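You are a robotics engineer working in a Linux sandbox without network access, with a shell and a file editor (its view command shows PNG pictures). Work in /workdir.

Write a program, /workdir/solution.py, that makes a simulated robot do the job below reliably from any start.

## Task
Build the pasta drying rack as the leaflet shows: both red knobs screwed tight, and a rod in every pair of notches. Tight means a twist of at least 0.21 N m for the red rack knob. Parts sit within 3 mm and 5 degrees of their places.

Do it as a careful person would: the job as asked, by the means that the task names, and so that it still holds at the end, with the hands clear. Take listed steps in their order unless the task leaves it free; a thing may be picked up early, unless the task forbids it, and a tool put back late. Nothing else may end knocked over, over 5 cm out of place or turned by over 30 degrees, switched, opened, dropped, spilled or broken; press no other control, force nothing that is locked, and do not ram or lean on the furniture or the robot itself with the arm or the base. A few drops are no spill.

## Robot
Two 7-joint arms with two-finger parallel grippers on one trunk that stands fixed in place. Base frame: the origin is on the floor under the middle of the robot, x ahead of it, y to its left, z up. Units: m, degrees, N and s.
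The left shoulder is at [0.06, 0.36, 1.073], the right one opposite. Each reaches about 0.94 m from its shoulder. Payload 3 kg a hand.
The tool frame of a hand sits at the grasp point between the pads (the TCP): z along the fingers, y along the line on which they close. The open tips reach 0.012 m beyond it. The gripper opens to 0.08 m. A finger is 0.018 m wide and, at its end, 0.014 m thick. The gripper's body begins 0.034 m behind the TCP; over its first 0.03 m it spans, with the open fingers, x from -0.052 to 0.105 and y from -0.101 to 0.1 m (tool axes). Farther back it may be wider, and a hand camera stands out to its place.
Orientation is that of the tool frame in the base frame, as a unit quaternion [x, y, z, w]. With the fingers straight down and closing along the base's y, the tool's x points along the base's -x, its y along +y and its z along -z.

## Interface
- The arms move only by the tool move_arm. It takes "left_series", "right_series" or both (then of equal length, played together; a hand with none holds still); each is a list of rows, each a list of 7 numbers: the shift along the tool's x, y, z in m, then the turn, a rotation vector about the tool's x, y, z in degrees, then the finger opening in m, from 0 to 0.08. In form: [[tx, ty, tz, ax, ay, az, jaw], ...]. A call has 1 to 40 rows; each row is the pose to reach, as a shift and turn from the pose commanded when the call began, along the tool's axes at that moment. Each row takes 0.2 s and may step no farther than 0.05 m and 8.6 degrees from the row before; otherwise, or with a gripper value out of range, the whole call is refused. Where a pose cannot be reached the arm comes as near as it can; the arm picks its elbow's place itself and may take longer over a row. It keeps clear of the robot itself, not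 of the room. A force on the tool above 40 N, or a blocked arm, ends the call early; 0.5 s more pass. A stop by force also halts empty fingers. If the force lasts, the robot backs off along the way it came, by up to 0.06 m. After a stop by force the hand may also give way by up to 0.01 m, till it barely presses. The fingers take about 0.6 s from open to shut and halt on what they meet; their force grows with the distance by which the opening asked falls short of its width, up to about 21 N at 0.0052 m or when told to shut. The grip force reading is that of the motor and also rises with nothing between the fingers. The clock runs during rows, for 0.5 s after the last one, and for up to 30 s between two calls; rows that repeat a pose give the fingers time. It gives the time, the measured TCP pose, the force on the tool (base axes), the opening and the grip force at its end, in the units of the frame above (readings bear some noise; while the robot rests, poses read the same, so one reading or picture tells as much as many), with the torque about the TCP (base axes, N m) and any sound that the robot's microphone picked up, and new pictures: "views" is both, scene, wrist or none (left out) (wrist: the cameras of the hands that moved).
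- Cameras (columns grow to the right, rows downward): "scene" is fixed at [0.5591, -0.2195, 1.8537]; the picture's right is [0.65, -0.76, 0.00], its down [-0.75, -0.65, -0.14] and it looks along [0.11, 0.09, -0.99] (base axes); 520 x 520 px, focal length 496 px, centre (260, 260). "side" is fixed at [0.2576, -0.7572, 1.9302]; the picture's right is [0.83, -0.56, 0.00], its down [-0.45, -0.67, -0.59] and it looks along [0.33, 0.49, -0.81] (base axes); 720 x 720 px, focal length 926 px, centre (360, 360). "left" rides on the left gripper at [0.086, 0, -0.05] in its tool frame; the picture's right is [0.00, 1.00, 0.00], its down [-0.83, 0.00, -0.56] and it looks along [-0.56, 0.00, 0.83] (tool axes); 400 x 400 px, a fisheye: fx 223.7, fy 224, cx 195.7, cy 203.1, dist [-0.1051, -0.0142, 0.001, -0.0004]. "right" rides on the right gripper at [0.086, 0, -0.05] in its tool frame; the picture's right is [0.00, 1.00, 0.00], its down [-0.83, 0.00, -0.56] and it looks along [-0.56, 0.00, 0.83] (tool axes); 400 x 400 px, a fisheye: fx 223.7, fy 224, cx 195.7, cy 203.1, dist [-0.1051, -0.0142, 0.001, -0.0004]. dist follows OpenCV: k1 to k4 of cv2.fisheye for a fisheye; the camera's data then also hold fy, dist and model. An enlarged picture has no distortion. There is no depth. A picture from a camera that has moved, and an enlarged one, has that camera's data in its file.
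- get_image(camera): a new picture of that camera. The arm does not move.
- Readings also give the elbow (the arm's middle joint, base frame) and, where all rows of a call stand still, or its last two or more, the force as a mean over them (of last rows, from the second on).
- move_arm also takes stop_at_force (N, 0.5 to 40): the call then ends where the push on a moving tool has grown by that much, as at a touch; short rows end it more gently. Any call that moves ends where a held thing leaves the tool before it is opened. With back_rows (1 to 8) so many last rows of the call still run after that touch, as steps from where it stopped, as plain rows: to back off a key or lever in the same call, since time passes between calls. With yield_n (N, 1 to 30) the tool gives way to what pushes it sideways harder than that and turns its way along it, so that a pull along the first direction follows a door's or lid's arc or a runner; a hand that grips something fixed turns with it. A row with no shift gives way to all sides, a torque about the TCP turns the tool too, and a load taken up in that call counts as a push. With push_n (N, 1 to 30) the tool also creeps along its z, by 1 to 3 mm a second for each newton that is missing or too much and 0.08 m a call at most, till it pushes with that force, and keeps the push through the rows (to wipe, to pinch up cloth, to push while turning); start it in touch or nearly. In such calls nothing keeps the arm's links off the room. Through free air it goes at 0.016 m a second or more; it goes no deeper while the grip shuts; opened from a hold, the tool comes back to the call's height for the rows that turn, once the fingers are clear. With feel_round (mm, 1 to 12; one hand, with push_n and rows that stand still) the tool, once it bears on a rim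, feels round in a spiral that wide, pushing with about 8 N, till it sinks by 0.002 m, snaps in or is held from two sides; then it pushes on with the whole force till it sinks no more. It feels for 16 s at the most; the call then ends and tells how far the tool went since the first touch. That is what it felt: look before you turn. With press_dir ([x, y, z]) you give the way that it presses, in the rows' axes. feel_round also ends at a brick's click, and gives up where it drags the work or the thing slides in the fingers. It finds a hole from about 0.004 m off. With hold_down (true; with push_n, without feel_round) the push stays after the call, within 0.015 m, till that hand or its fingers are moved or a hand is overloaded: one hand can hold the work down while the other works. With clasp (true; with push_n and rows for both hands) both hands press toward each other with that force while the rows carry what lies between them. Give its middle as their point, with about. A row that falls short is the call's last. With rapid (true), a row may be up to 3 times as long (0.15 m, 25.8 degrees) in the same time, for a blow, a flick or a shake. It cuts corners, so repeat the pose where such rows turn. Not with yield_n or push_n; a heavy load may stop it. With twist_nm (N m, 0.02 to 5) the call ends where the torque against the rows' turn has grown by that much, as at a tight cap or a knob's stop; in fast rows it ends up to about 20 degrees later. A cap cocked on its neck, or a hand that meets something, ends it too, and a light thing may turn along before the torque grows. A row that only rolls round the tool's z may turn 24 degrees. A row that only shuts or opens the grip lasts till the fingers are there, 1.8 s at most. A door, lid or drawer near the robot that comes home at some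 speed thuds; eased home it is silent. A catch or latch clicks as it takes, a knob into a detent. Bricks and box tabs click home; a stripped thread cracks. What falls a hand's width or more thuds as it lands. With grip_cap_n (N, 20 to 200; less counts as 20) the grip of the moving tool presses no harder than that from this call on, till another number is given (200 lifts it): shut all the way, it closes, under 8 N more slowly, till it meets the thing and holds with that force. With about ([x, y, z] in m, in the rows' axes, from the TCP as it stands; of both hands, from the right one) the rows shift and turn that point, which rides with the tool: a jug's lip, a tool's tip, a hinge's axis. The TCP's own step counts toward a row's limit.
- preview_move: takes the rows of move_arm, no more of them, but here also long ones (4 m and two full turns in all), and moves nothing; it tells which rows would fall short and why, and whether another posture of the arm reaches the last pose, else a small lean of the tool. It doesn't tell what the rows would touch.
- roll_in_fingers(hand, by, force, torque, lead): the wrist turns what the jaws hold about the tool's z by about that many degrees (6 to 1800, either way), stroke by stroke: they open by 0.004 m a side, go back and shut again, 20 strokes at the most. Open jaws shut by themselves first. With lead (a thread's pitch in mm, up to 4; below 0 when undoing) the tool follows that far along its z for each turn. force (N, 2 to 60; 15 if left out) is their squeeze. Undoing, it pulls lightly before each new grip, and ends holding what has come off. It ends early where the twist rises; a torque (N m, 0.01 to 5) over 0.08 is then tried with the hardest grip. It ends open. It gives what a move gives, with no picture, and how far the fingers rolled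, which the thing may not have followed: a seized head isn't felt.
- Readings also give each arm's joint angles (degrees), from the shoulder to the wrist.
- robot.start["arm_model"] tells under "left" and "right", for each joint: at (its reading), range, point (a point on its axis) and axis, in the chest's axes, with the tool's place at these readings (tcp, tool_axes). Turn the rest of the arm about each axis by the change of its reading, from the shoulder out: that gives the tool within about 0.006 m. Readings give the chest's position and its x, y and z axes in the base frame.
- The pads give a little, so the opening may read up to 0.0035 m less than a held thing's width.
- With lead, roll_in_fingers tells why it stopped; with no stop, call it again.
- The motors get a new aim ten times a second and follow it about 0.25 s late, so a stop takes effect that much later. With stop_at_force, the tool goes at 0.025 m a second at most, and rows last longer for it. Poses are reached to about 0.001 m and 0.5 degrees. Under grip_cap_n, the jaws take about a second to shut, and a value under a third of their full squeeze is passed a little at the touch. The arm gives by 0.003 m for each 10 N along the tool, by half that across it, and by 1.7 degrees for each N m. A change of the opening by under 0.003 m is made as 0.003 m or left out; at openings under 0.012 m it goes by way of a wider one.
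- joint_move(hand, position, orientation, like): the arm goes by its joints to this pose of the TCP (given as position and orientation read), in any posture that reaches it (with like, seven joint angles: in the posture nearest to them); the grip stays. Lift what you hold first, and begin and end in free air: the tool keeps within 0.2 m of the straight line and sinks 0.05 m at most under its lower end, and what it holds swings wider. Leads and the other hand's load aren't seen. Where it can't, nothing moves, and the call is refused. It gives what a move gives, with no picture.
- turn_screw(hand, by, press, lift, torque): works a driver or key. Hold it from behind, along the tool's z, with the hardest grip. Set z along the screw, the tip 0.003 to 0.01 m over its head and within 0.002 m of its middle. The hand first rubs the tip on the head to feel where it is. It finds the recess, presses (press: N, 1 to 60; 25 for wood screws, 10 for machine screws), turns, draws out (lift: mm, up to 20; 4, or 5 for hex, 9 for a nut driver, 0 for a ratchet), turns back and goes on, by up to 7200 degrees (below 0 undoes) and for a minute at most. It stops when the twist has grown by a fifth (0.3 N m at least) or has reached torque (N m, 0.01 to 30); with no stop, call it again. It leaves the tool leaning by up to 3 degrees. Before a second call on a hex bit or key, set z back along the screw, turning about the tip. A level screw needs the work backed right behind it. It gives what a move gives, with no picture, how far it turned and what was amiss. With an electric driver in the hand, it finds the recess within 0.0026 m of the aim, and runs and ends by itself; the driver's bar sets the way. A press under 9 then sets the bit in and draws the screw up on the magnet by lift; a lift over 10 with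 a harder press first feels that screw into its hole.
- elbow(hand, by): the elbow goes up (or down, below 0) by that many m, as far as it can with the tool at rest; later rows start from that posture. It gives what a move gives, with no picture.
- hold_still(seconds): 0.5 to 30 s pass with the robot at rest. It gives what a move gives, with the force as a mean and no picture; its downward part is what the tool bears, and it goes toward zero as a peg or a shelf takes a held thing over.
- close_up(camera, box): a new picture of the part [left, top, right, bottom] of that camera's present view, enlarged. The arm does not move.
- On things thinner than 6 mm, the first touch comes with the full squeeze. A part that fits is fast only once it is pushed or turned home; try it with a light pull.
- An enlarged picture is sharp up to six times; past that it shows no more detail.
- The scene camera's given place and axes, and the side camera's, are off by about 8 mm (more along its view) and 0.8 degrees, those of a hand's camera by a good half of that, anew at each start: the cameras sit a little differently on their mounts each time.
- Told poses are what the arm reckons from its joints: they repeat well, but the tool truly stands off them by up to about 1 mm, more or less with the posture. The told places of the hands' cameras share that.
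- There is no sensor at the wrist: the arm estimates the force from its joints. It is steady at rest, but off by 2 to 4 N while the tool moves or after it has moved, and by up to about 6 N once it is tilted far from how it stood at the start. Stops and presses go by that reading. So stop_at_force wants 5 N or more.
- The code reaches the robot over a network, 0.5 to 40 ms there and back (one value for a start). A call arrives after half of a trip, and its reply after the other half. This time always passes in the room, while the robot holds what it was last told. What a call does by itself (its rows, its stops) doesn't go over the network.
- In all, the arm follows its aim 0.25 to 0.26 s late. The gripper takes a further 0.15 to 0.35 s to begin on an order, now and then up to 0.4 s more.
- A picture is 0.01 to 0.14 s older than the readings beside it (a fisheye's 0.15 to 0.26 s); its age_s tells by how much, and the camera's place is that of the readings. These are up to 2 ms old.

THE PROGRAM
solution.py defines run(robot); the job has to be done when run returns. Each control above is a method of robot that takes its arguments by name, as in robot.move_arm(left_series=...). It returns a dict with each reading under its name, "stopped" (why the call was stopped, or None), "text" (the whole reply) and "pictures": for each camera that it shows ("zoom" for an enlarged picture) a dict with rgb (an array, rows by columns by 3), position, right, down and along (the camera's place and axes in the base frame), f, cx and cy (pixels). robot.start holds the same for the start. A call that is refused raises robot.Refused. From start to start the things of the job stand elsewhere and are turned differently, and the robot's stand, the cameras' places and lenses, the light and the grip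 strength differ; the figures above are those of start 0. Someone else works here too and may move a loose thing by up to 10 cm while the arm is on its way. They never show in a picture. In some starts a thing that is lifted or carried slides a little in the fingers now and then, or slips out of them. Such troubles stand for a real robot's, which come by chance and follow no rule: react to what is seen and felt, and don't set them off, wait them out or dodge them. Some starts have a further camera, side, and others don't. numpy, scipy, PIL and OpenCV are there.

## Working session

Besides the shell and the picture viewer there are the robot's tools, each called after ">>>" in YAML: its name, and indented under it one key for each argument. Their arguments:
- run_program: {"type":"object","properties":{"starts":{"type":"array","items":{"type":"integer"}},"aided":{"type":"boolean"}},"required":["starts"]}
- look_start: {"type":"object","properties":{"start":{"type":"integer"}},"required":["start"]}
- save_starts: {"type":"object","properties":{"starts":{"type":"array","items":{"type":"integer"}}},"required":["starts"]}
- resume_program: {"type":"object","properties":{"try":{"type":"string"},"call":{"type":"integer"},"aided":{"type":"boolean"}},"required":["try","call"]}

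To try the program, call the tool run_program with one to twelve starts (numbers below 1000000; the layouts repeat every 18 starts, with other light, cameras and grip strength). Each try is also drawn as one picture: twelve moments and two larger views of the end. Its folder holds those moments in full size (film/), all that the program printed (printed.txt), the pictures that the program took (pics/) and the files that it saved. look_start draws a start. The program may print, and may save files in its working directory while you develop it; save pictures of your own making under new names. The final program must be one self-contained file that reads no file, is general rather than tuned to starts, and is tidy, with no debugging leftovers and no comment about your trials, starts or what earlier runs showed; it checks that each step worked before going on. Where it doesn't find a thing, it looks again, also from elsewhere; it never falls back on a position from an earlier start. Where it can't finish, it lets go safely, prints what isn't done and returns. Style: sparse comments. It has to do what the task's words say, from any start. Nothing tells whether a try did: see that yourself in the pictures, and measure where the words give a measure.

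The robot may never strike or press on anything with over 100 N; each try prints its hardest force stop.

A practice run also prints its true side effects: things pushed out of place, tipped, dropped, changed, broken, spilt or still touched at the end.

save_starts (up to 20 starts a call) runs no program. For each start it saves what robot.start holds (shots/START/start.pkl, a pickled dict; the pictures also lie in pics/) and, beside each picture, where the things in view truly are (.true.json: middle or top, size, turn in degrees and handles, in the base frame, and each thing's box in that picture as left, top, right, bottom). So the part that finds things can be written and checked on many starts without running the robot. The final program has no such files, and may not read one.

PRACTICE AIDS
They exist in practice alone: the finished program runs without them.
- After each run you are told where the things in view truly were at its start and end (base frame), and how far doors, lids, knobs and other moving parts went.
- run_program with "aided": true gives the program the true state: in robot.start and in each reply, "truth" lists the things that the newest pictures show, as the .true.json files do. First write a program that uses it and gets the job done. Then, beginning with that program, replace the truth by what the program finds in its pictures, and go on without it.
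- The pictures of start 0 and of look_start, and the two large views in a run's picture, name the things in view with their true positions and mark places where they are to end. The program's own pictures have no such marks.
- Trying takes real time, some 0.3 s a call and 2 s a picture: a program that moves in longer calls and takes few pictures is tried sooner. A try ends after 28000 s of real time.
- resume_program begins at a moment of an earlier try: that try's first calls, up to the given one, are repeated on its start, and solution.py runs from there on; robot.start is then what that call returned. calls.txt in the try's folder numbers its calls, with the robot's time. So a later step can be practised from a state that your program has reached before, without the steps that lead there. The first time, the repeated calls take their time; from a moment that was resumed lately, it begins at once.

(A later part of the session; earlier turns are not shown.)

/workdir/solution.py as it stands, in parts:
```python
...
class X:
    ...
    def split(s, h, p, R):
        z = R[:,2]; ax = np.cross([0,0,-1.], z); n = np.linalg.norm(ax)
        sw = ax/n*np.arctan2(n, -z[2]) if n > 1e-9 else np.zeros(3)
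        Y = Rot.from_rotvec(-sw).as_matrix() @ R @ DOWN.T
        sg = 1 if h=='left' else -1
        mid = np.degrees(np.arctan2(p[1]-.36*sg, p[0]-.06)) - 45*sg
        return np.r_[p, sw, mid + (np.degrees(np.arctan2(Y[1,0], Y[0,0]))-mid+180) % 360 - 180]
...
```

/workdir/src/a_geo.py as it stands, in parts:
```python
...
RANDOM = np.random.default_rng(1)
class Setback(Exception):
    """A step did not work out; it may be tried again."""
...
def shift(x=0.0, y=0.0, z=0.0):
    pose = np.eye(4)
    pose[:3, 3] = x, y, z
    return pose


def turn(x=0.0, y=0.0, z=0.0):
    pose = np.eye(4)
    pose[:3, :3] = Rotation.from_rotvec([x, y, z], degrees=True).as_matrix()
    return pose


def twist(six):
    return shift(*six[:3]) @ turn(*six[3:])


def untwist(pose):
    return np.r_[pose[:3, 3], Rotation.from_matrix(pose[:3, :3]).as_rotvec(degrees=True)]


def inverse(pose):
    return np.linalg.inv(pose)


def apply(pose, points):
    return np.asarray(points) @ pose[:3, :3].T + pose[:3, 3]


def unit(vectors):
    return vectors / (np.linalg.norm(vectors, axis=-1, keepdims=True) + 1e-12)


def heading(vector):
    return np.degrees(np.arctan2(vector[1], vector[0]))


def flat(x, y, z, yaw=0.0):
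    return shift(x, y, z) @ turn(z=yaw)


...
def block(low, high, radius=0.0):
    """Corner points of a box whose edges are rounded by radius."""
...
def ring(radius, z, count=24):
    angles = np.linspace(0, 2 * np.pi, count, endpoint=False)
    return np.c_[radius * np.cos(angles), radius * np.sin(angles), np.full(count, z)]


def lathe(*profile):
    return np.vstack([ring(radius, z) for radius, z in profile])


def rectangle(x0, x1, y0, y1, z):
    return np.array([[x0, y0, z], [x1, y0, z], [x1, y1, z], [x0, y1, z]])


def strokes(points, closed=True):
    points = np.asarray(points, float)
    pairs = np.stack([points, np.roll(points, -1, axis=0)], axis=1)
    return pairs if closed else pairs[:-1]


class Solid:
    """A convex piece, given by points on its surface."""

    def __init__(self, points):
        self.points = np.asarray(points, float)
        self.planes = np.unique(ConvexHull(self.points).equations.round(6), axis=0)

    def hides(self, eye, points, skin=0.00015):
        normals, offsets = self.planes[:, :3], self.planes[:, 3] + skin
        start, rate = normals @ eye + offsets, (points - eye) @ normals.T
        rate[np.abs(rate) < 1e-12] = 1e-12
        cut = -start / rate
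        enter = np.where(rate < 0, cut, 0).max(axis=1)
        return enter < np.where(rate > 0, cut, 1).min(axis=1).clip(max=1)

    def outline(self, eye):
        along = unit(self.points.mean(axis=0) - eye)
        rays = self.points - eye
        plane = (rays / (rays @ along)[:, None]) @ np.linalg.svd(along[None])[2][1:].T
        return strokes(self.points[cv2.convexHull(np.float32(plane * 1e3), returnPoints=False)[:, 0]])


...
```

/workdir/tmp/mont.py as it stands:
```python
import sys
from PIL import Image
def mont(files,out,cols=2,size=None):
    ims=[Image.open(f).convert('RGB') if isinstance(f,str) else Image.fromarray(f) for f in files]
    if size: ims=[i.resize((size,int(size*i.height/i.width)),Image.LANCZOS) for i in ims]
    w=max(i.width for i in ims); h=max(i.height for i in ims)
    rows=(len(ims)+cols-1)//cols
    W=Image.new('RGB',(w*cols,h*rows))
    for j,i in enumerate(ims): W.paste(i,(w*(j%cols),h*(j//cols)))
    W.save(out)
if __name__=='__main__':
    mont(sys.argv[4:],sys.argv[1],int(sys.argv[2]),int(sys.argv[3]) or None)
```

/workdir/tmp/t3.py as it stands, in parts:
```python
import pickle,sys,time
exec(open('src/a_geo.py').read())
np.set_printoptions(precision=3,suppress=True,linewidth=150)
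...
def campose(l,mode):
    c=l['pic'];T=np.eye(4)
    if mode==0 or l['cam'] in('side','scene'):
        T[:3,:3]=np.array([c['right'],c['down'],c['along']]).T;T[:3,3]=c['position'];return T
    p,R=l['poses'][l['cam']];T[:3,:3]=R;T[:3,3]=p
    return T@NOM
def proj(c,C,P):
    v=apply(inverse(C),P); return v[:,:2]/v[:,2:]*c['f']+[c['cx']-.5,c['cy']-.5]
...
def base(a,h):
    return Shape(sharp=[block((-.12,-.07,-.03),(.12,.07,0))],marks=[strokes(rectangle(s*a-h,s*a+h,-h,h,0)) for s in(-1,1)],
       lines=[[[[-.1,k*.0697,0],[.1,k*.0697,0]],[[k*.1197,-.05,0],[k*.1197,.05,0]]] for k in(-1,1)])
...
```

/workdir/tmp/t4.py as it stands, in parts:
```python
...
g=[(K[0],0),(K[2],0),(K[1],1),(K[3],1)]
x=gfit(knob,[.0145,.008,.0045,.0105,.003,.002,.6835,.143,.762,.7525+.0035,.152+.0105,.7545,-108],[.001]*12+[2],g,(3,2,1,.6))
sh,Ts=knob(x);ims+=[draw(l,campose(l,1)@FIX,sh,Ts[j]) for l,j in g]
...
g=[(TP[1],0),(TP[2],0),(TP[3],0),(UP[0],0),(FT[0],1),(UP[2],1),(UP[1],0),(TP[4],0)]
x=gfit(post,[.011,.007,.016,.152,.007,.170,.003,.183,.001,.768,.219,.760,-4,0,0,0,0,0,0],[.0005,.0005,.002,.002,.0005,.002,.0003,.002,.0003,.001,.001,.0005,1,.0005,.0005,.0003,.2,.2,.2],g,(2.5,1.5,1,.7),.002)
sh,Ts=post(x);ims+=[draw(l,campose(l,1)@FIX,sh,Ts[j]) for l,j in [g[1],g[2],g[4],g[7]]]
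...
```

View /workdir/tmp/a.png

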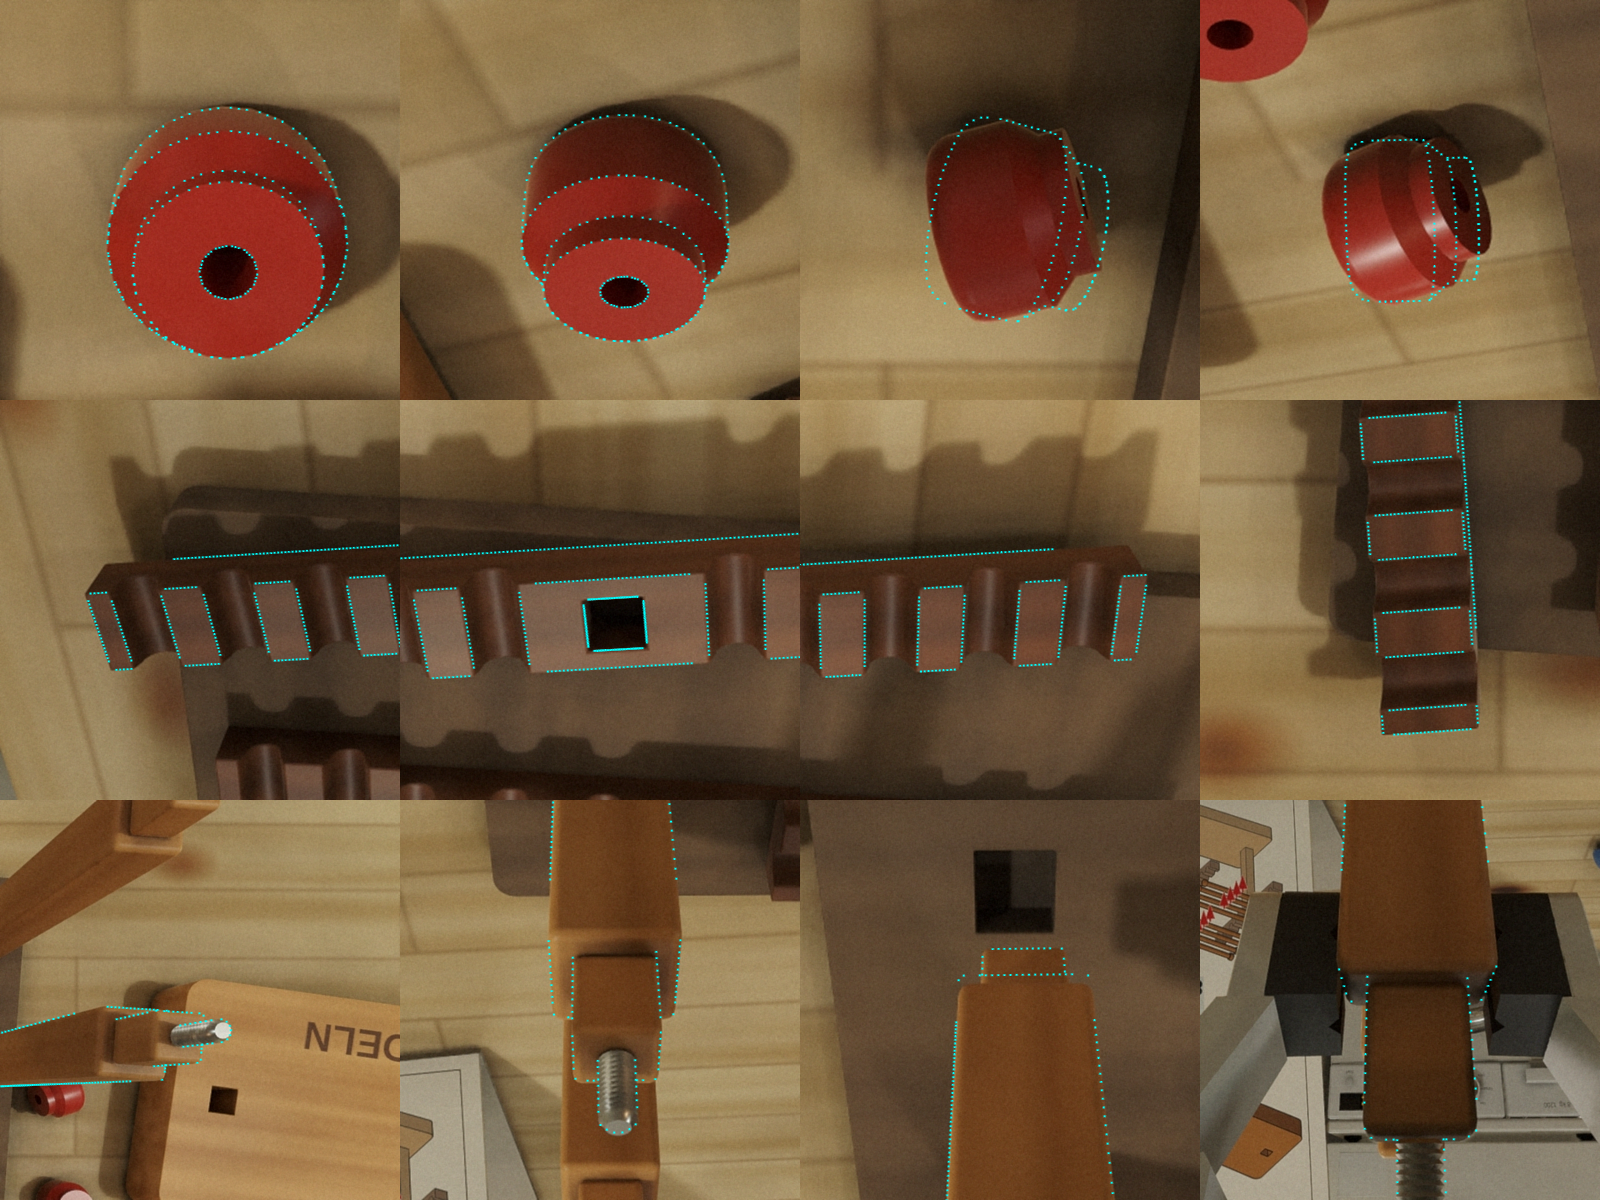

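```bash
cd /workdir; sed -i 's/.7525+.0035,.152+.0105,.7545,-108\]/.7525-.0035,.152+.0105,.7545,-72]/; s/\[.011,.007,.016,.152,.007,.170,.003,.183,.001,.768,.219,.760,/[.011,.007,.021,.147,.007,.165,.003,.178,.001,.768,.219,.765,/' tmp/t4.py; python3 tmp/t4.py | sed -n '4p;15,16p'; cp tmp/a.png tmp/c.png
cat > tmp/t5.py <<'EOF'
__name__='x'
exec(open('tmp/t3.py').read())
L=pickle.load(open('runs/003_start0/log.pkl','rb'))
H=[l for l in L if l['tag']=='hand']
for l in H: l['cam']='side'
B=flat(.7365,-.0276,.77,82.05);sh=base(.09,.0077)
# side camera offset from the base
l=H[0];best=None
holes=apply(B,[[.09,0,0],[-.09,0,0]])
l=H[7];C=campose(l,0)
obs=np.array([[378,437]])*1.2
def r(d): return np.r_[(proj(H[7]['pic'],campose(H[7],0)@turn(*d),holes[1:])-obs).ravel(),(proj(H[0]['pic'],campose(H[0],0)@turn(*d),holes[:1])-np.array([[292,438]])*1.2).ravel()]
d=least_squares(r,np.zeros(3));print(d.x,d.fun)
def boxl(lo,hi,T=np.eye(4)):
    P=apply(T,block(lo,hi));return [(P[i],P[j]) for i in range(8) for j in range(i) if bin(i^j).count('1')==1]
M=boxl((-.022,-.101,-.064),(.022,.101,-.034))+boxl((-.032,-.101,-.1),(.032,.101,-.064))+boxl((-.013,-.013,-.026),(.013,.013,0),shift(.086,0,-.0506)@turn(y=-34.2))+boxl((-.056,-.021,-.088),(-.026,.021,-.045))
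for s in(-1,1): M+=boxl((-.009,s*.04,-.008),(.009,s*.054,.012))
for z in(-.11,-.15,-.2): M+=list(strokes(ring(.045,z)))
ims=[]
for l in [H[i] for i in (0,1,2,3,4,6)]:
    im=l['pic']['rgb'].copy();p,R=l['poses']['left'];T=np.eye(4);T[:3,:3]=R;T[:3,3]=p
    for a,b in M:
        u=proj(l['pic'],campose(l,0)@turn(*d.x),apply(T,[a,b]));cv2.line(im,tuple(np.int32(u[0])),tuple(np.int32(u[1])),(0,255,255),1)
    ims.append(im)
mont(ims,'tmp/b.png',3,560)
EOF
python3 tmp/t5.py
```

```text
0.05 [ 14.445   7.991   4.009  10.993   3.351   4.098 682.921 143.462 762.415 748.562 162.305 753.68  -72.484]
0.141 [ 10.823   7.164  19.572 147.547   6.873 165.02    2.961 177.987   0.879 767.414 218.75  764.627  -3.739   0.096  -0.045  -0.17   -0.025   0.22
  -0.065]
[-0.504  0.028  0.562] [-0.372 -0.598  0.371  0.595]
```

View /workdir/tmp/b.png

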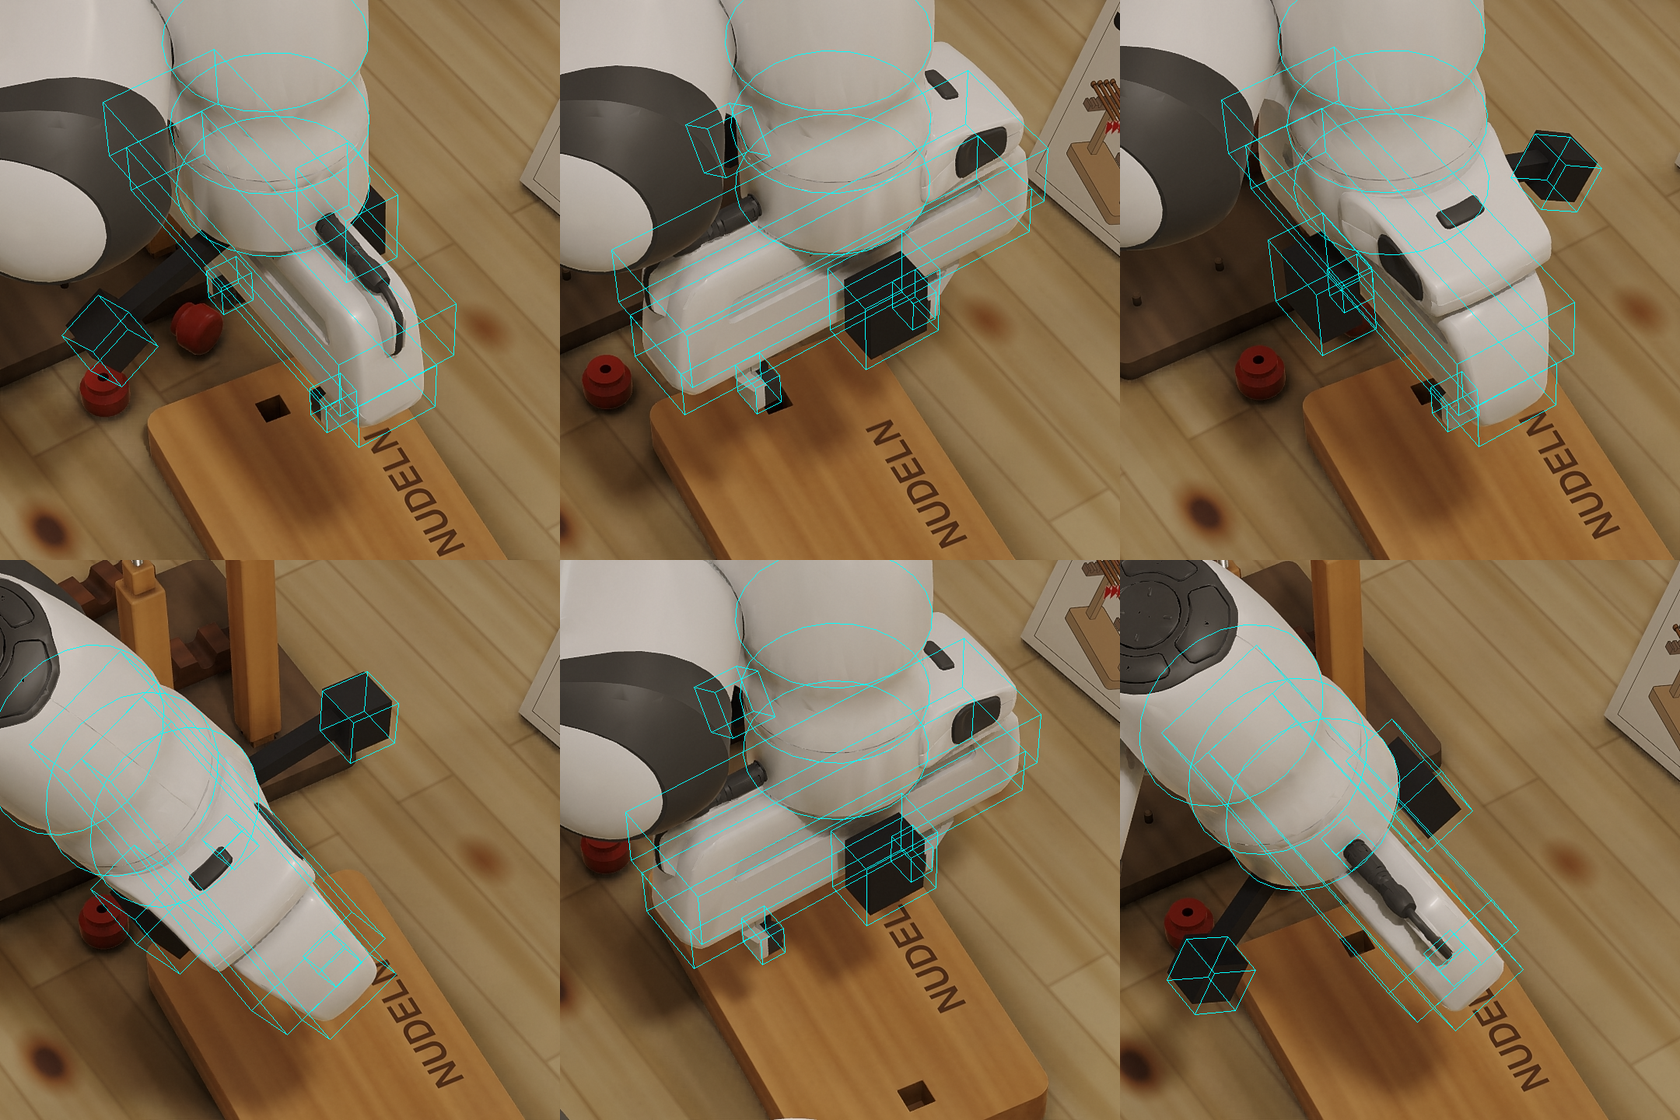

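```bash
cd /workdir; python3 - <<'EOF'
s=open('src/a_geo.py').read()
s=s[:s.index("class Solid:")]
s+='''def skin(low, high, gap):
    """Points that cover the surface of a box."""
    low, high = np.minimum(low, high), np.maximum(low, high)
    axes = [np.linspace(a, b, int(np.ceil((b - a) / gap)) + 1) for a, b in zip(low, high)]
    grid = np.stack(np.meshgrid(*axes), axis=-1).reshape(-1, 3)
    return grid[(np.isclose(grid, low) | np.isclose(grid, high)).any(axis=1)]


class Solid:
    """A convex piece, given by points on its surface."""

    def __init__(self, points):
        self.points = np.asarray(points, float)
        self.planes = np.unique(ConvexHull(self.points).equations.round(6), axis=0)
        self.low, self.high = self.points.min(axis=0), self.points.max(axis=0)

    def hides(self, eye, points):
        normals, offsets = self.planes[:, :3], self.planes[:, 3] + 0.00015
        start, rate = normals @ eye + offsets, (points - eye) @ normals.T
        rate[np.abs(rate) < 1e-12] = 1e-12
        cut = -start / rate
        return np.where(rate < 0, cut, 0).max(axis=1) < np.where(rate > 0, cut, 1).min(axis=1).clip(max=1)

    def outline(self, eye):
        rays = unit(self.points - eye)
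        along = unit(rays.min(axis=0) + rays.max(axis=0))
        plane = (rays / (rays @ along).clip(0.02)[:, None]) @ np.linalg.svd(along[None])[2][1:].T
        return strokes(self.points[cv2.convexHull(np.float32(plane * 1e3), returnPoints=False)[:, 0]])


class Shape:
    """Rounded pieces show their outlines; sharp pieces show lines, and marks are their clearest lines."""

    def __init__(self, name, rounded=(), sharp=(), lines=(), marks=(), turned=False):
        self.name, self.turned = name, turned
        self.rounded = [Solid(points) for points in rounded]
        self.solids = self.rounded + [Solid(points) for points in sharp]
        self.lines = np.vstack([np.zeros((0, 2, 3)), *lines])
        self.marks = np.vstack([np.zeros((0, 2, 3)), *marks])
        self.low = np.min([s.low for s in self.solids], axis=0)
        self.high = np.max([s.high for s in self.solids], axis=0)
        self.middle, self.radius = (self.low + self.high) / 2, np.linalg.norm(self.high - self.low) / 2
        self.corners = block(self.low, self.high)
        self.points = np.vstack([s.points for s in self.solids])
        self.cover = np.vstack([skin(s.low, s.high, 0.012) for s in self.solids])

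    def hides(self, eye, points):
        rays, middle = unit(points - eye), self.middle - eye
        near = np.linalg.norm(np.cross(rays, middle), axis=1) < self.radius
        if near.any():
            near[near] = np.any([s.hides(eye, points[near]) for s in self.solids], axis=0)
        return near

    def distance(self, points):
        least = np.full(len(points), np.inf)
        for solid in self.solids:
            out = np.maximum(solid.low - points, points - solid.high)
            if self.turned:
                out = np.c_[np.hypot(points[:, 0], points[:, 1]) - solid.high[0], out[:, 2]]
            least = np.minimum(least, np.linalg.norm(out.clip(0), axis=1) + out.max(axis=1).clip(max=0))
        return least

    def edges(self, eye, gap):
        """Points on the edges, gap radians apart as seen from eye; their directions; which are marks."""
        pairs = np.vstack([self.marks, self.lines] + [s.outline(eye) for s in self.rounded])
        is_mark = np.arange(len(pairs)) < len(self.marks)
        runs, ranges = pairs[:, 1] - pairs[:, 0], np.linalg.norm(pairs - eye, axis=2)
        spans = np.linalg.norm(np.diff(unit(pairs - eye), axis=1)[:, 0], axis=1) * np.where(is_mark, 2.5, 1)
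        ends = np.cumsum(spans)
        steps = np.arange(gap / 2, ends[-1], gap)
        index = np.searchsorted(ends, steps)
        share = 1 - (ends[index] - steps) / spans[index]
        share = share * ranges[index, 0] / (share * ranges[index, 0] + (1 - share) * ranges[index, 1])
        end = (0.001 / np.linalg.norm(runs[index], axis=1)).clip(max=0.3)
        points = pairs[index, 0] + (end + (1 - 2 * end) * share)[:, None] * runs[index]
        return points, unit(runs[index]), is_mark[index]


# ---------------------------------------------------------------- the parts

HOLE_X = 0.09
SHOULDER_Z, TENON_Z, STUD_Z, FOOT_Z = 0.148, 0.1655, 0.179, -0.02
RAIL_Z = 0.018
NOTCH_X = [side * (0.03 + 0.026 * i) for side in (-1, 1) for i in range(4)]
ROD_Z = 0.0145


def slab(name, half_x, half_y, thickness, corner, holes=()):
    """A board with rounded corners; its origin is the middle of its top."""
    arcs = ring(corner, 0, 16)
    rim = np.array([arcs[(4 * k + i) % 16] + (sx * (half_x - corner), sy * (half_y - corner), 0)
                    for k, (sx, sy) in enumerate([(1, 1), (-1, 1), (-1, -1), (1, -1)]) for i in range(5)])
    foot = rim - (0, 0, thickness)
    return Shape(name, sharp=[np.vstack([rim, foot])], lines=[strokes(rim), strokes(foot)], marks=holes)


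def make_rail():
    half_x, half_y, floor = 0.1218, 0.0128, 0.0095
    ends = [-half_x] + sorted(x + side * 0.007 for x in NOTCH_X for side in (-1, 1)) + [half_x]
    teeth = list(zip(ends[::2], ends[1::2]))
    curve = [(-0.007, RAIL_Z), (-0.0054, 0.0131), (-0.003, 0.0102), (0, floor)]
    curve += [(-x, z) for x, z in curve[-2::-1]]
    lines = [strokes(rectangle(a, b, -half_y, half_y, RAIL_Z)) for a, b in teeth]
    lines += [strokes([(x + u, y, z) for u, z in curve], False) for x in NOTCH_X for y in (-half_y, half_y)]
    lines += [strokes(rectangle(-half_x, half_x, -half_y, half_y, 0))]
    lines += [[[(x, y, 0), (x, y, RAIL_Z)]] for x in (-half_x, half_x) for y in (-half_y, half_y)]
    pieces = [block((a, -half_y, 0), (b, half_y, RAIL_Z)) for a, b in teeth]
    return Shape("rail", sharp=pieces + [block((-half_x, -half_y, 0), (half_x, half_y, floor))], lines=lines,
                 marks=[strokes(rectangle(-0.0075, 0.0075, -0.0075, 0.0075, z)) for z in (0, RAIL_Z)])


BASE = slab("base", 0.12, 0.07, 0.03, 0.012,
            [strokes(rectangle(x - 0.0076, x + 0.0076, -0.0076, 0.0076, 0)) for x in (-HOLE_X, HOLE_X)])
BOARD = slab("parts board", 0.135, 0.1, 0.016, 0.01)
TRAY = slab("rod board", 0.125, 0.125, 0.012, 0.004)
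RAIL = make_rail()
UPRIGHT = Shape("upright", rounded=[
    block((-0.0109, -0.0109, 0), (0.0109, 0.0109, SHOULDER_Z), 0.001),
    block((-0.007, -0.007, FOOT_Z), (0.007, 0.007, 0.003), 0.0007),
    block((-0.0069, -0.0069, SHOULDER_Z - 0.003), (0.0069, 0.0069, TENON_Z), 0.001),
    lathe((0.003, TENON_Z - 0.002), (0.003, STUD_Z - 0.0015), (0.002, STUD_Z - 0.0005))])
KNOB = Shape("knob", turned=True,
             rounded=[lathe((0.011, 0.004), (0.0145, 0.008), (0.0145, 0.018), (0.014, 0.02), (0.0125, 0.0215),
                            (0.0105, 0.022)), lathe((0.011, 0), (0.011, 0.004))],
             lines=[strokes(ring(0.011, 0)), strokes(ring(0.0145, 0.008))], marks=[strokes(ring(0.0034, 0, 12))])
ROD = Shape("rod", turned=True, rounded=[lathe((0.005, -0.108), (0.005, 0.108))] + [
    lathe(*[(r, side * z) for r, z in [(0.0062, 0.1065), (0.0075, 0.108), (0.0075, 0.1135), (0.0065, 0.1157),
                                       (0.0045, 0.1165)]]) for side in (-1, 1)])
FINGER = Shape("finger", sharp=[np.vstack([block((-0.01, 0, -0.008), (0.01, 0.016, 0.013)),
                                           block((-0.012, 0, -0.04), (0.012, 0.028, -0.02))])])


class Part:
    def __init__(self, shape, pose):
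        self.shape, self.pose = shape, pose

    @property
    def middle(self):
        return apply(self.pose, self.shape.middle)

    @property
    def corners(self):
        return apply(self.pose, self.shape.corners)

    def hides(self, eye, points):
        back = inverse(self.pose)
        return self.shape.hides(apply(back, eye), apply(back, points))

    def distance(self, points):
        return self.shape.distance(apply(inverse(self.pose), points))


'''
open('src/a_geo.py','w').write(s)
EOF
cat > src/b_see.py <<'EOF'
# ---------------------------------------------------------------- measuring in pictures

class View:
    """An enlarged picture from a hand's camera, with the hand's state when it was taken."""

    def __init__(self, picture, tool, mount, screens):
        self.rgb, self.f = picture["rgb"], picture["f"]
        self.centre = np.array([picture["cx"], picture["cy"]]) - 0.5
        self.tool, self.camera, self.screens = tool, tool @ mount, screens
        self.blurred = {}

    @property
    def eye(self):
        return self.camera[:3, 3]

    def project(self, points):
        seen = apply(inverse(self.camera), points)
        return seen[..., :2] / seen[..., 2:].clip(1e-4) * self.f + self.centre

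    def shows(self, points, screens=()):
        spots = self.project(points)
        shown = ((spots > 2) & (spots < np.array(self.rgb.shape[1::-1]) - 3)).all(axis=1)
        for screen in [*self.screens, *screens]:
            if shown.any():
                shown[shown] = ~screen.hides(self.eye, points[shown])
        return shown

    def colours(self, points, blur=0.7):
        """Logarithmic colours at an array of points of shape (rows, columns, 3)."""
        level = max(0, round(np.log2(blur / 0.7) * 2))
        if level not in self.blurred:
            self.blurred[level] = np.log(cv2.GaussianBlur(np.float32(self.rgb), (0, 0), 0.7 * 2 ** (level / 2)) + 12)
        spots = np.float32(self.project(points)).clip(-9, 9999)
        return cv2.remap(self.blurred[level], spots[..., 0], spots[..., 1], cv2.INTER_LINEAR,
                         borderMode=cv2.BORDER_REPLICATE)


class Edges:
    """How strongly the pictures change across a part's edges, up to reach to either side."""

    def __init__(self, part, views, reach, screens):
        self.offsets = np.linspace(-reach, reach, 41)
        found = [self.scan(part, view, number, screens) for number, view in enumerate(views)]
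        found = [rows for rows in found if rows]
        if not found:
            raise Setback(f"the {part.shape.name} is not in view")
        self.points, self.ways, self.across, self.marks, self.pixel, self.view, self.strength = map(
            np.concatenate, zip(*found))

    def scan(self, part, view, number, screens):
        points, ways, marks = part.shape.edges(apply(inverse(part.pose), view.eye), 6 / view.f)
        points, ways = apply(part.pose, points), ways @ part.pose[:3, :3].T
        shown = view.shows(points, [part, *screens])
        if shown.sum() < 4:
            return None
        points, ways, marks = points[shown], ways[shown], marks[shown]
        across = unit(np.cross(ways, points - view.eye))
        along = unit(np.cross(points - view.eye, across))
        pixel = (points - view.eye) @ view.camera[:3, 2] / view.f
        half = np.maximum(pixel, self.offsets[1] - self.offsets[0])[:, None, None]
        line = points[:, None] + self.offsets[:, None] * across[:, None]
        blur = 0.7 * np.median(half[:, 0, 0] / pixel)
        change = sum(side * view.colours(line + half * (side * across + slide * along)[:, None], blur)
                     for side in (-1, 1) for slide in (-1.5, 0, 1.5)) / 3
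        return points, ways, across, marks, pixel, np.full(len(points), number), np.linalg.norm(change, axis=2)

    def slopes(self, frame):
        """How far each point moves across its edge for a small twist in frame."""
        points, across = apply(inverse(frame), self.points), self.across @ frame[:3, :3]
        return np.c_[across, np.radians(np.cross(points, across))]

    def peaks(self):
        """The offset of the likeliest edge at each point, and how clear that edge is (0 to 1)."""
        before, here, after = self.strength[:, :-2], self.strength[:, 1:-1], self.strength[:, 2:]
        nearness = np.exp(-1.5 * (self.offsets[1:-1] / self.offsets[-1]) ** 2)
        worth = np.where((here >= before) & (here > after), here * nearness, 0)
        pick = np.arange(len(worth)), worth.argmax(axis=1)
        bend = (before[pick] - 2 * here[pick] + after[pick]).clip(max=-1e-9)
        between = (0.5 * (before[pick] - after[pick]) / bend).clip(-0.5, 0.5)
        clear = np.where(worth[pick] > 0, here[pick] ** 2 / (here[pick] ** 2 + 0.06 ** 2), 0)
        return self.offsets[1:-1][pick[1]] + between * (self.offsets[1] - self.offsets[0]), clear


def search_step(edges, slopes, spread, moved):
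    """The twist that brings most edge points onto strong changes, by repeated random draws."""
    reach, count = edges.offsets[-1], len(edges.offsets)
    worth = np.float32(edges.strength / (edges.strength + 0.15))
    worth = cv2.GaussianBlur(worth, (5, 1), 0.8) - worth.mean(axis=1, keepdims=True)
    worth[:, [0, -1]] = 0
    rows = np.arange(len(worth))[::max(1, len(worth) // 400)]
    scaled = slopes[rows] * spread
    cover = np.linalg.inv(np.eye(6) + scaled.T @ scaled / len(rows) / (reach / 3.5) ** 2)
    mean = np.zeros(6)
    for draws in (3000, 600, 400, 300):
        tries = np.vstack([mean, mean + RANDOM.standard_normal((draws, 6)) @ np.linalg.cholesky(cover).T])
        index = np.rint((tries @ scaled.T / reach + 1) * (count - 1) / 2).clip(0, count - 1).astype(int)
        score = worth[rows, index].mean(axis=1) - 0.002 * ((tries + moved / spread) ** 2).sum(axis=1)
        best = tries[np.argsort(-score)[:12]]
        mean, cover = best[0], 0.3 * np.cov(best.T) + 0.06 * cover
    return mean * spread


def settle_step(edges, slopes, spread, moved):
    offsets, clear = edges.peaks()
    noise = np.hypot(0.00015, 0.5 * edges.pixel)
    step = np.zeros(6)
    for _ in range(6):
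        weights = clear / (1 + ((offsets - slopes @ step) / noise) ** 2) / (3 * noise) ** 2
        step = np.linalg.solve(slopes.T @ (slopes * weights[:, None]) + np.diag(spread ** -2),
                               slopes.T @ (weights * offsets) - moved / spread ** 2)
    return step


def fit(part, views, spread, frame=None, screens=()):
    """The part as the views show it, and the share of its edges that they bear out.

    spread tells how far it may be off: three shifts and three turns in frame, by default
    the base's axes at the part's middle.
    """
    frame = shift(*part.middle) if frame is None else frame
    spread, moved = np.maximum(spread, [1e-5] * 3 + [1e-3] * 3), np.zeros(6)
    edges = Edges(part, views, 0.001, screens)
    fine = max(0.0007, 2.5 * np.median(edges.pixel))
    reach = 3 * np.percentile(np.linalg.norm(edges.slopes(frame) * spread, axis=1), 85)
    stages = [(search_step, reach / 2.5 ** i) for i in range(5) if reach / 2.5 ** i > fine]
    placed = part
    for step, width in stages + [(settle_step, 1.4 * fine), (settle_step, fine), (settle_step, fine)]:
        edges = Edges(placed, views, width, screens)
        moved = moved + step(edges, edges.slopes(shift(*frame[:3, :3] @ moved[:3]) @ frame), spread, moved)
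        placed = Part(part.shape, frame @ twist(moved) @ inverse(frame) @ part.pose)
    return placed, backing(placed, views, screens)


def backing(part, views, screens=(), marks_only=False):
    edges = Edges(part, views, 0.001, screens)
    edges = Edges(part, views, max(0.001, 3 * np.median(edges.pixel)), screens)
    offsets, clear = edges.peaks()
    hits = clear * (np.abs(offsets) < np.maximum(0.0004, edges.pixel))
    if marks_only:
        hits = hits[edges.marks]
    return hits.mean() if len(hits) else 0.0


def solve_mount(base, views, mount):
    """The camera's true pose on its hand, from views of the base out of several directions."""
    sights = []
    for view in views:
        seen, _ = fit(base, [view], [0.007, 0.007, 0.004, 0.4, 0.4, 1.5])
        edges = Edges(seen, [view], 0.0012, ())
        offsets, clear = edges.peaks()
        planes = unit(np.cross(edges.ways, edges.points + offsets[:, None] * edges.across - view.eye))
        keep = clear > 0.5
        sights.append((inverse(view.tool), apply(inverse(seen.pose), edges.points[keep]),
                       planes[keep] @ view.camera[:3, :3]))

    def misses(change):
        pose, camera = base.pose @ flat(*change[6:]), inverse(mount @ twist(change[:6]))
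        return [(apply(camera @ back @ pose, points) * planes).sum(axis=1) for back, points, planes in sights]

    sizes, change = np.array([0.004] * 3 + [0.4] * 3 + [0.01] * 3 + [2]), np.zeros(10)
    for softness in (0.003, 0.0003):
        change = least_squares(lambda c: np.concatenate(misses(c) + [0.0003 * c / sizes]), change,
                               x_scale=sizes, loss="cauchy", f_scale=softness).x
    worst = max(np.median(np.abs(miss)) if len(miss) else np.inf for miss in misses(change))
    return mount @ twist(change[:6]), base.pose @ flat(*change[6:]), worst


EOF
cat > src/d_arm.py <<'EOF'
# ---------------------------------------------------------------- the arms

DOWN = np.diag([-1.0, 1.0, -1.0, 1.0])
HAND = np.vstack([
    skin((-0.02, -0.099, -0.062), (0.02, 0.099, -0.034), 0.012),
    skin((-0.028, -0.101, -0.11), (0.028, 0.101, -0.07), 0.018),
    skin((-0.032, 0.04, -0.15), (0.032, 0.095, -0.11), 0.018),
    skin((-0.053, -0.02, -0.088), (-0.026, 0.02, -0.046), 0.014),
    skin((0.03, -0.006, -0.095), (0.09, 0.006, -0.068), 0.014),
    apply(shift(0.086, 0, -0.05) @ turn(y=-34), skin((-0.013, -0.013, -0.026), (0.013, 0.013, 0), 0.013)),
    *[ring(0.047, z, 18) for z in np.arange(-0.11, -0.3, -0.02)]])
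FINGER_POINTS = np.array([(x * wide, y * thick, z) for x in (-1, -0.5, 0, 0.5, 1) for y in (0, 0.5, 1)
                          for z, wide, thick in [(0.012, 0.009, 0.014), (0.006, 0.009, 0.015), (0, 0.009, 0.016),
                                                 (-0.008, 0.009, 0.019), (-0.02, 0.011, 0.026)]])
WRIST = 0.06 * unit(skin((-1, -1, -1), (1, 1, 1), 0.5))


def hand_pose(point, yaw, lean=0.0, roll=0.0):
    """Fingers down at yaw; lean tips them away from the camera's side, roll about the camera's direction."""
    return flat(*point, yaw) @ turn(y=-lean) @ turn(x=roll) @ DOWN


class Arm:
    def __init__(self, bench, side):
        self.bench, self.side, self.sign = bench, side, 1 if side == "left" else -1
        start = bench.robot.start
        chest = np.array(start["chest position"])
        self.shoulder = chest + np.array(start["arm_model"][side]["point"][0]) @ np.array(start["chest axes"])
        self.lens = start["pictures"][side]
        camera = shift(*self.lens["position"])
        camera[:3, :3] = Rotation.from_matrix(np.c_[self.lens["right"], self.lens["down"], self.lens["along"]]).as_matrix()
        self.mount = inverse(self.tool) @ camera
        self.opening = self.gap
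        self.load = self.grasp = None

    def reading(self, name):
        return self.bench.readings[f"{self.side}_{name}"]

    @property
    def tool(self):
        pose = shift(*self.reading("position"))
        pose[:3, :3] = Rotation.from_quat(self.reading("orientation")).as_matrix()
        return pose

    @property
    def gap(self):
        return self.reading("finger_gap")

    @property
    def carried(self):
        return Part(self.load.shape, self.tool @ self.grasp)

    def bearing(self, point):
        return heading(point - self.shoulder)

    def wrist(self, tool):
        axis = tool[:3, 2]
        hub = tool[:3, 3] - 0.207 * axis
        back = self.shoulder - hub
        return hub + 0.088 * unit(back - (back @ axis) * axis)

    def slack(self, tool):
        """How much farther the arm could stretch at this pose."""
        return 0.719 - np.linalg.norm(self.wrist(tool) - self.shoulder)

    def coordinates(self, tool):
        """Position, swing and spin of the tool; the spin is unwound about the middle of the last joint's range."""
        axis = np.cross([0, 0, -1.0], tool[:3, 2])
        swing = unit(axis) * np.degrees(np.arctan2(np.linalg.norm(axis), -tool[2, 2]))
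        middle = self.bearing(tool[:3, 3]) - 45 * self.sign
        spin = heading((turn(*-swing) @ tool @ DOWN)[:3, 0])
        return np.r_[tool[:3, 3], swing, middle + (spin - middle + 180) % 360 - 180]

    def winding(self, tool):
        return abs(self.coordinates(tool)[6] - self.bearing(tool[:3, 3]) + 45 * self.sign)

    def reaches(self, tool, slack=0.008):
        return self.slack(tool) > slack and self.winding(tool) < 152

    def path(self, poses, step=0.03, angle=8.0):
        rows = []
        for one, other in itertools.pairwise(map(self.coordinates, poses)):
            change = other - one
            count = max(np.linalg.norm(change[:3]) / step, (np.linalg.norm(change[3:6]) + abs(change[6])) / angle)
            for c in np.linspace(one, other, max(1, int(np.ceil(count))) + 1)[1:]:
                rows.append(shift(*c[:3]) @ turn(*c[3:6]) @ turn(z=c[6]) @ DOWN)
        return rows

    def series(self, rows):
        back = inverse(self.tool)
        return {f"{self.side}_series": [[*map(float, untwist(back @ row)), float(self.opening)] for row in rows]}

    def body(self, tool, opening):
        finger = FINGER_POINTS + (0, opening / 2, 0)
        return np.vstack([apply(tool, np.vstack([finger, finger * (1, -1, 1), HAND])), WRIST + self.wrist(tool)])

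    def possible(self, poses):
        """Whether the robot itself finds that it can go along these poses."""
        rows = self.path([self.tool, *poses], 0.1, 45)
        return len(rows) > 40 or "short" not in self.bench.call("preview_move", **self.series(rows))["text"]

    def move(self, *poses, step=0.03, angle=8.0, **options):
        """Straight moves; tells whether a touch that was asked for ended them."""
        rows = self.path([self.tool, *poses], step, angle)
        for first in range(0, len(rows), 40):
            reply = self.bench.call("move_arm", **self.series(rows[first:first + 40]), **options)
            if reply["stopped"] and "as much as was asked" in reply["stopped"]:
                return True
            if reply["stopped"] or "out of reach" in reply["text"]:
                raise Setback(f"{self.side} hand: {reply['stopped'] or 'out of reach'}")
        return False

    def grip(self, opening):
        self.opening = opening
        self.bench.call("move_arm", **self.series([self.tool]))
        return self.gap

    def rest(self):
        self.bench.call("hold_still", seconds=0.5)

    def fisheye(self, points):
        seen = apply(inverse(self.tool @ self.mount), points)
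        angle = np.arctan2(np.hypot(seen[:, 0], seen[:, 1]), seen[:, 2]).clip(max=0.9)
        radius = angle * np.polyval([*self.lens["dist"][::-1], 1], angle ** 2) * self.lens["f"]
        return unit(seen[:, :2]) * radius[:, None] + (self.lens["cx"], self.lens["cy"])

    def look(self, points=None, margin=6):
        """An enlarged picture of these points, or a wide one."""
        centre = np.array([self.lens["cx"], self.lens["cy"]])
        widest = 0.56 * self.lens["f"]
        half = widest
        if points is not None:
            spots = self.fisheye(np.atleast_2d(points))
            half = np.clip(np.ptp(spots, axis=0).max() / 2 + margin, 30, widest)
            room = 0.72 * self.lens["f"] - half
            centre = centre + ((spots.min(axis=0) + spots.max(axis=0)) / 2 - centre).clip(-room, room)
        reply = self.bench.call("close_up", camera=self.side, box=[*map(float, centre - half), *map(float, centre + half)])
        fingers = [Part(FINGER, self.tool @ turn(z=side) @ shift(y=self.gap / 2)) for side in (0, 180)]
        return View(reply["pictures"]["zoom"], self.tool, self.mount, fingers)

    def vantage(self, point, distance, yaw, lean=0.0, roll=0.0):
        """The tool pose whose camera looks straight at point."""
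        tool = hand_pose((0, 0, 0), yaw, lean, roll)
        return shift(*(point - apply(tool @ self.mount, (0, 0, distance)))) @ tool


EOF
cat > dev/bench0.py <<'EOF'
import pickle
np.set_printoptions(suppress=True, linewidth=200, precision=4)
class Bench0:
    def __init__(self, robot):
        self.robot, self.readings, self.log = robot, robot.start, []
        self.left, self.right = Arm(self, "left"), Arm(self, "right")
    def call(self, name, **a):
        reply = getattr(self.robot, name)(**a)
        if "left_position" in reply: self.readings = reply
        self.reply = reply
        if name not in ('close_up','preview_move','hold_still','get_image') and self.verbose:
            h = a.get('hand') or ('left' if 'left_series' in a else 'right')
            print(name, h[0], {k:v for k,v in a.items() if 'series' not in k}, 't',reply['clock'], reply[h+'_position'], 'F', reply[h+'_contact_force'], 'T', reply[h+'_torque'], 'gap', reply[h+'_finger_gap'], reply[h+'_grasp_force'])
            for l in reply['text'].split('\n'):
                if not l.startswith(('left_','right_','chest','clock','left joints','right joints','stops so')): print('   >>', l[:230])
        return reply
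    verbose = True
    def truth(self, name):
        return [t for t in self.robot.get_image(camera='scene').get('truth',[]) if name in t['name']]
    def keep(self, tag, v):
        self.log.append(dict(tag=tag, pic=dict(rgb=v.rgb,f=v.f,cx=v.centre[0]+.5,cy=v.centre[1]+.5), tool=v.tool, mount=inverse(v.tool)@v.camera, screens=[s.pose for s in v.screens])); return v
def run(robot):
    b = Bench0(robot)
    try: main(b, robot)
    except Setback as e: print('SETBACK', e)
    pickle.dump(b.log, open('log.pkl','wb'))
EOF
cat > dev/e5.py <<'EOF'
def main(b, robot):
    b.verbose=False
    T={}
    for t in robot.start['truth']: T.setdefault(t['name'],[]).append(t)
    L,R=b.left,b.right
    for a in (L,R):
        p=a.tool[:3,3]; a.move(hand_pose((min(p[0],.6),p[1],1.07),0))
    R.move(hand_pose((.5,-.45,1.07),0))
    for y in (.45,.25,.05):
        L.move(L.vantage(np.array([.76,y,.74]),.39,-170,-34)); L.rest()
        b.keep('L',L.look())
    B=np.array(T['pasta rack base'][0]['centre'])+[0,0,.015]; base=Part(BASE,flat(*B,T['pasta rack base'][0]['yaw']))
    for arm in (L,R):
        az=arm.bearing(B); s=arm.sign
        if arm is R:
            L.move(hand_pose((.5,.45,1.07),0))
            for y in (-.45,-.25):
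                R.move(R.vantage(np.array([.76,y,.74]),.39,170,-34)); R.rest(); b.keep('R',R.look())
        for yaw,lean in [(-180,-36),(-90,0),(0,10)]:
            p=arm.vantage(B,.36,az+s*yaw,lean); p[2,3]=max(p[2,3],1.0)
            while not arm.reaches(p,.015): p=shift(*-.01*unit(B-arm.shoulder)*[1,1,0])@p
            arm.move(p); arm.rest()
            b.keep('cal'+arm.side,arm.look(base.corners))
            print(arm.reading('joint angles'))
EOF
cat src/a_geo.py src/b_see.py src/d_arm.py dev/bench0.py dev/e5.py > solution.py; python3 -c "import solution"
```

```text
(no output)
```

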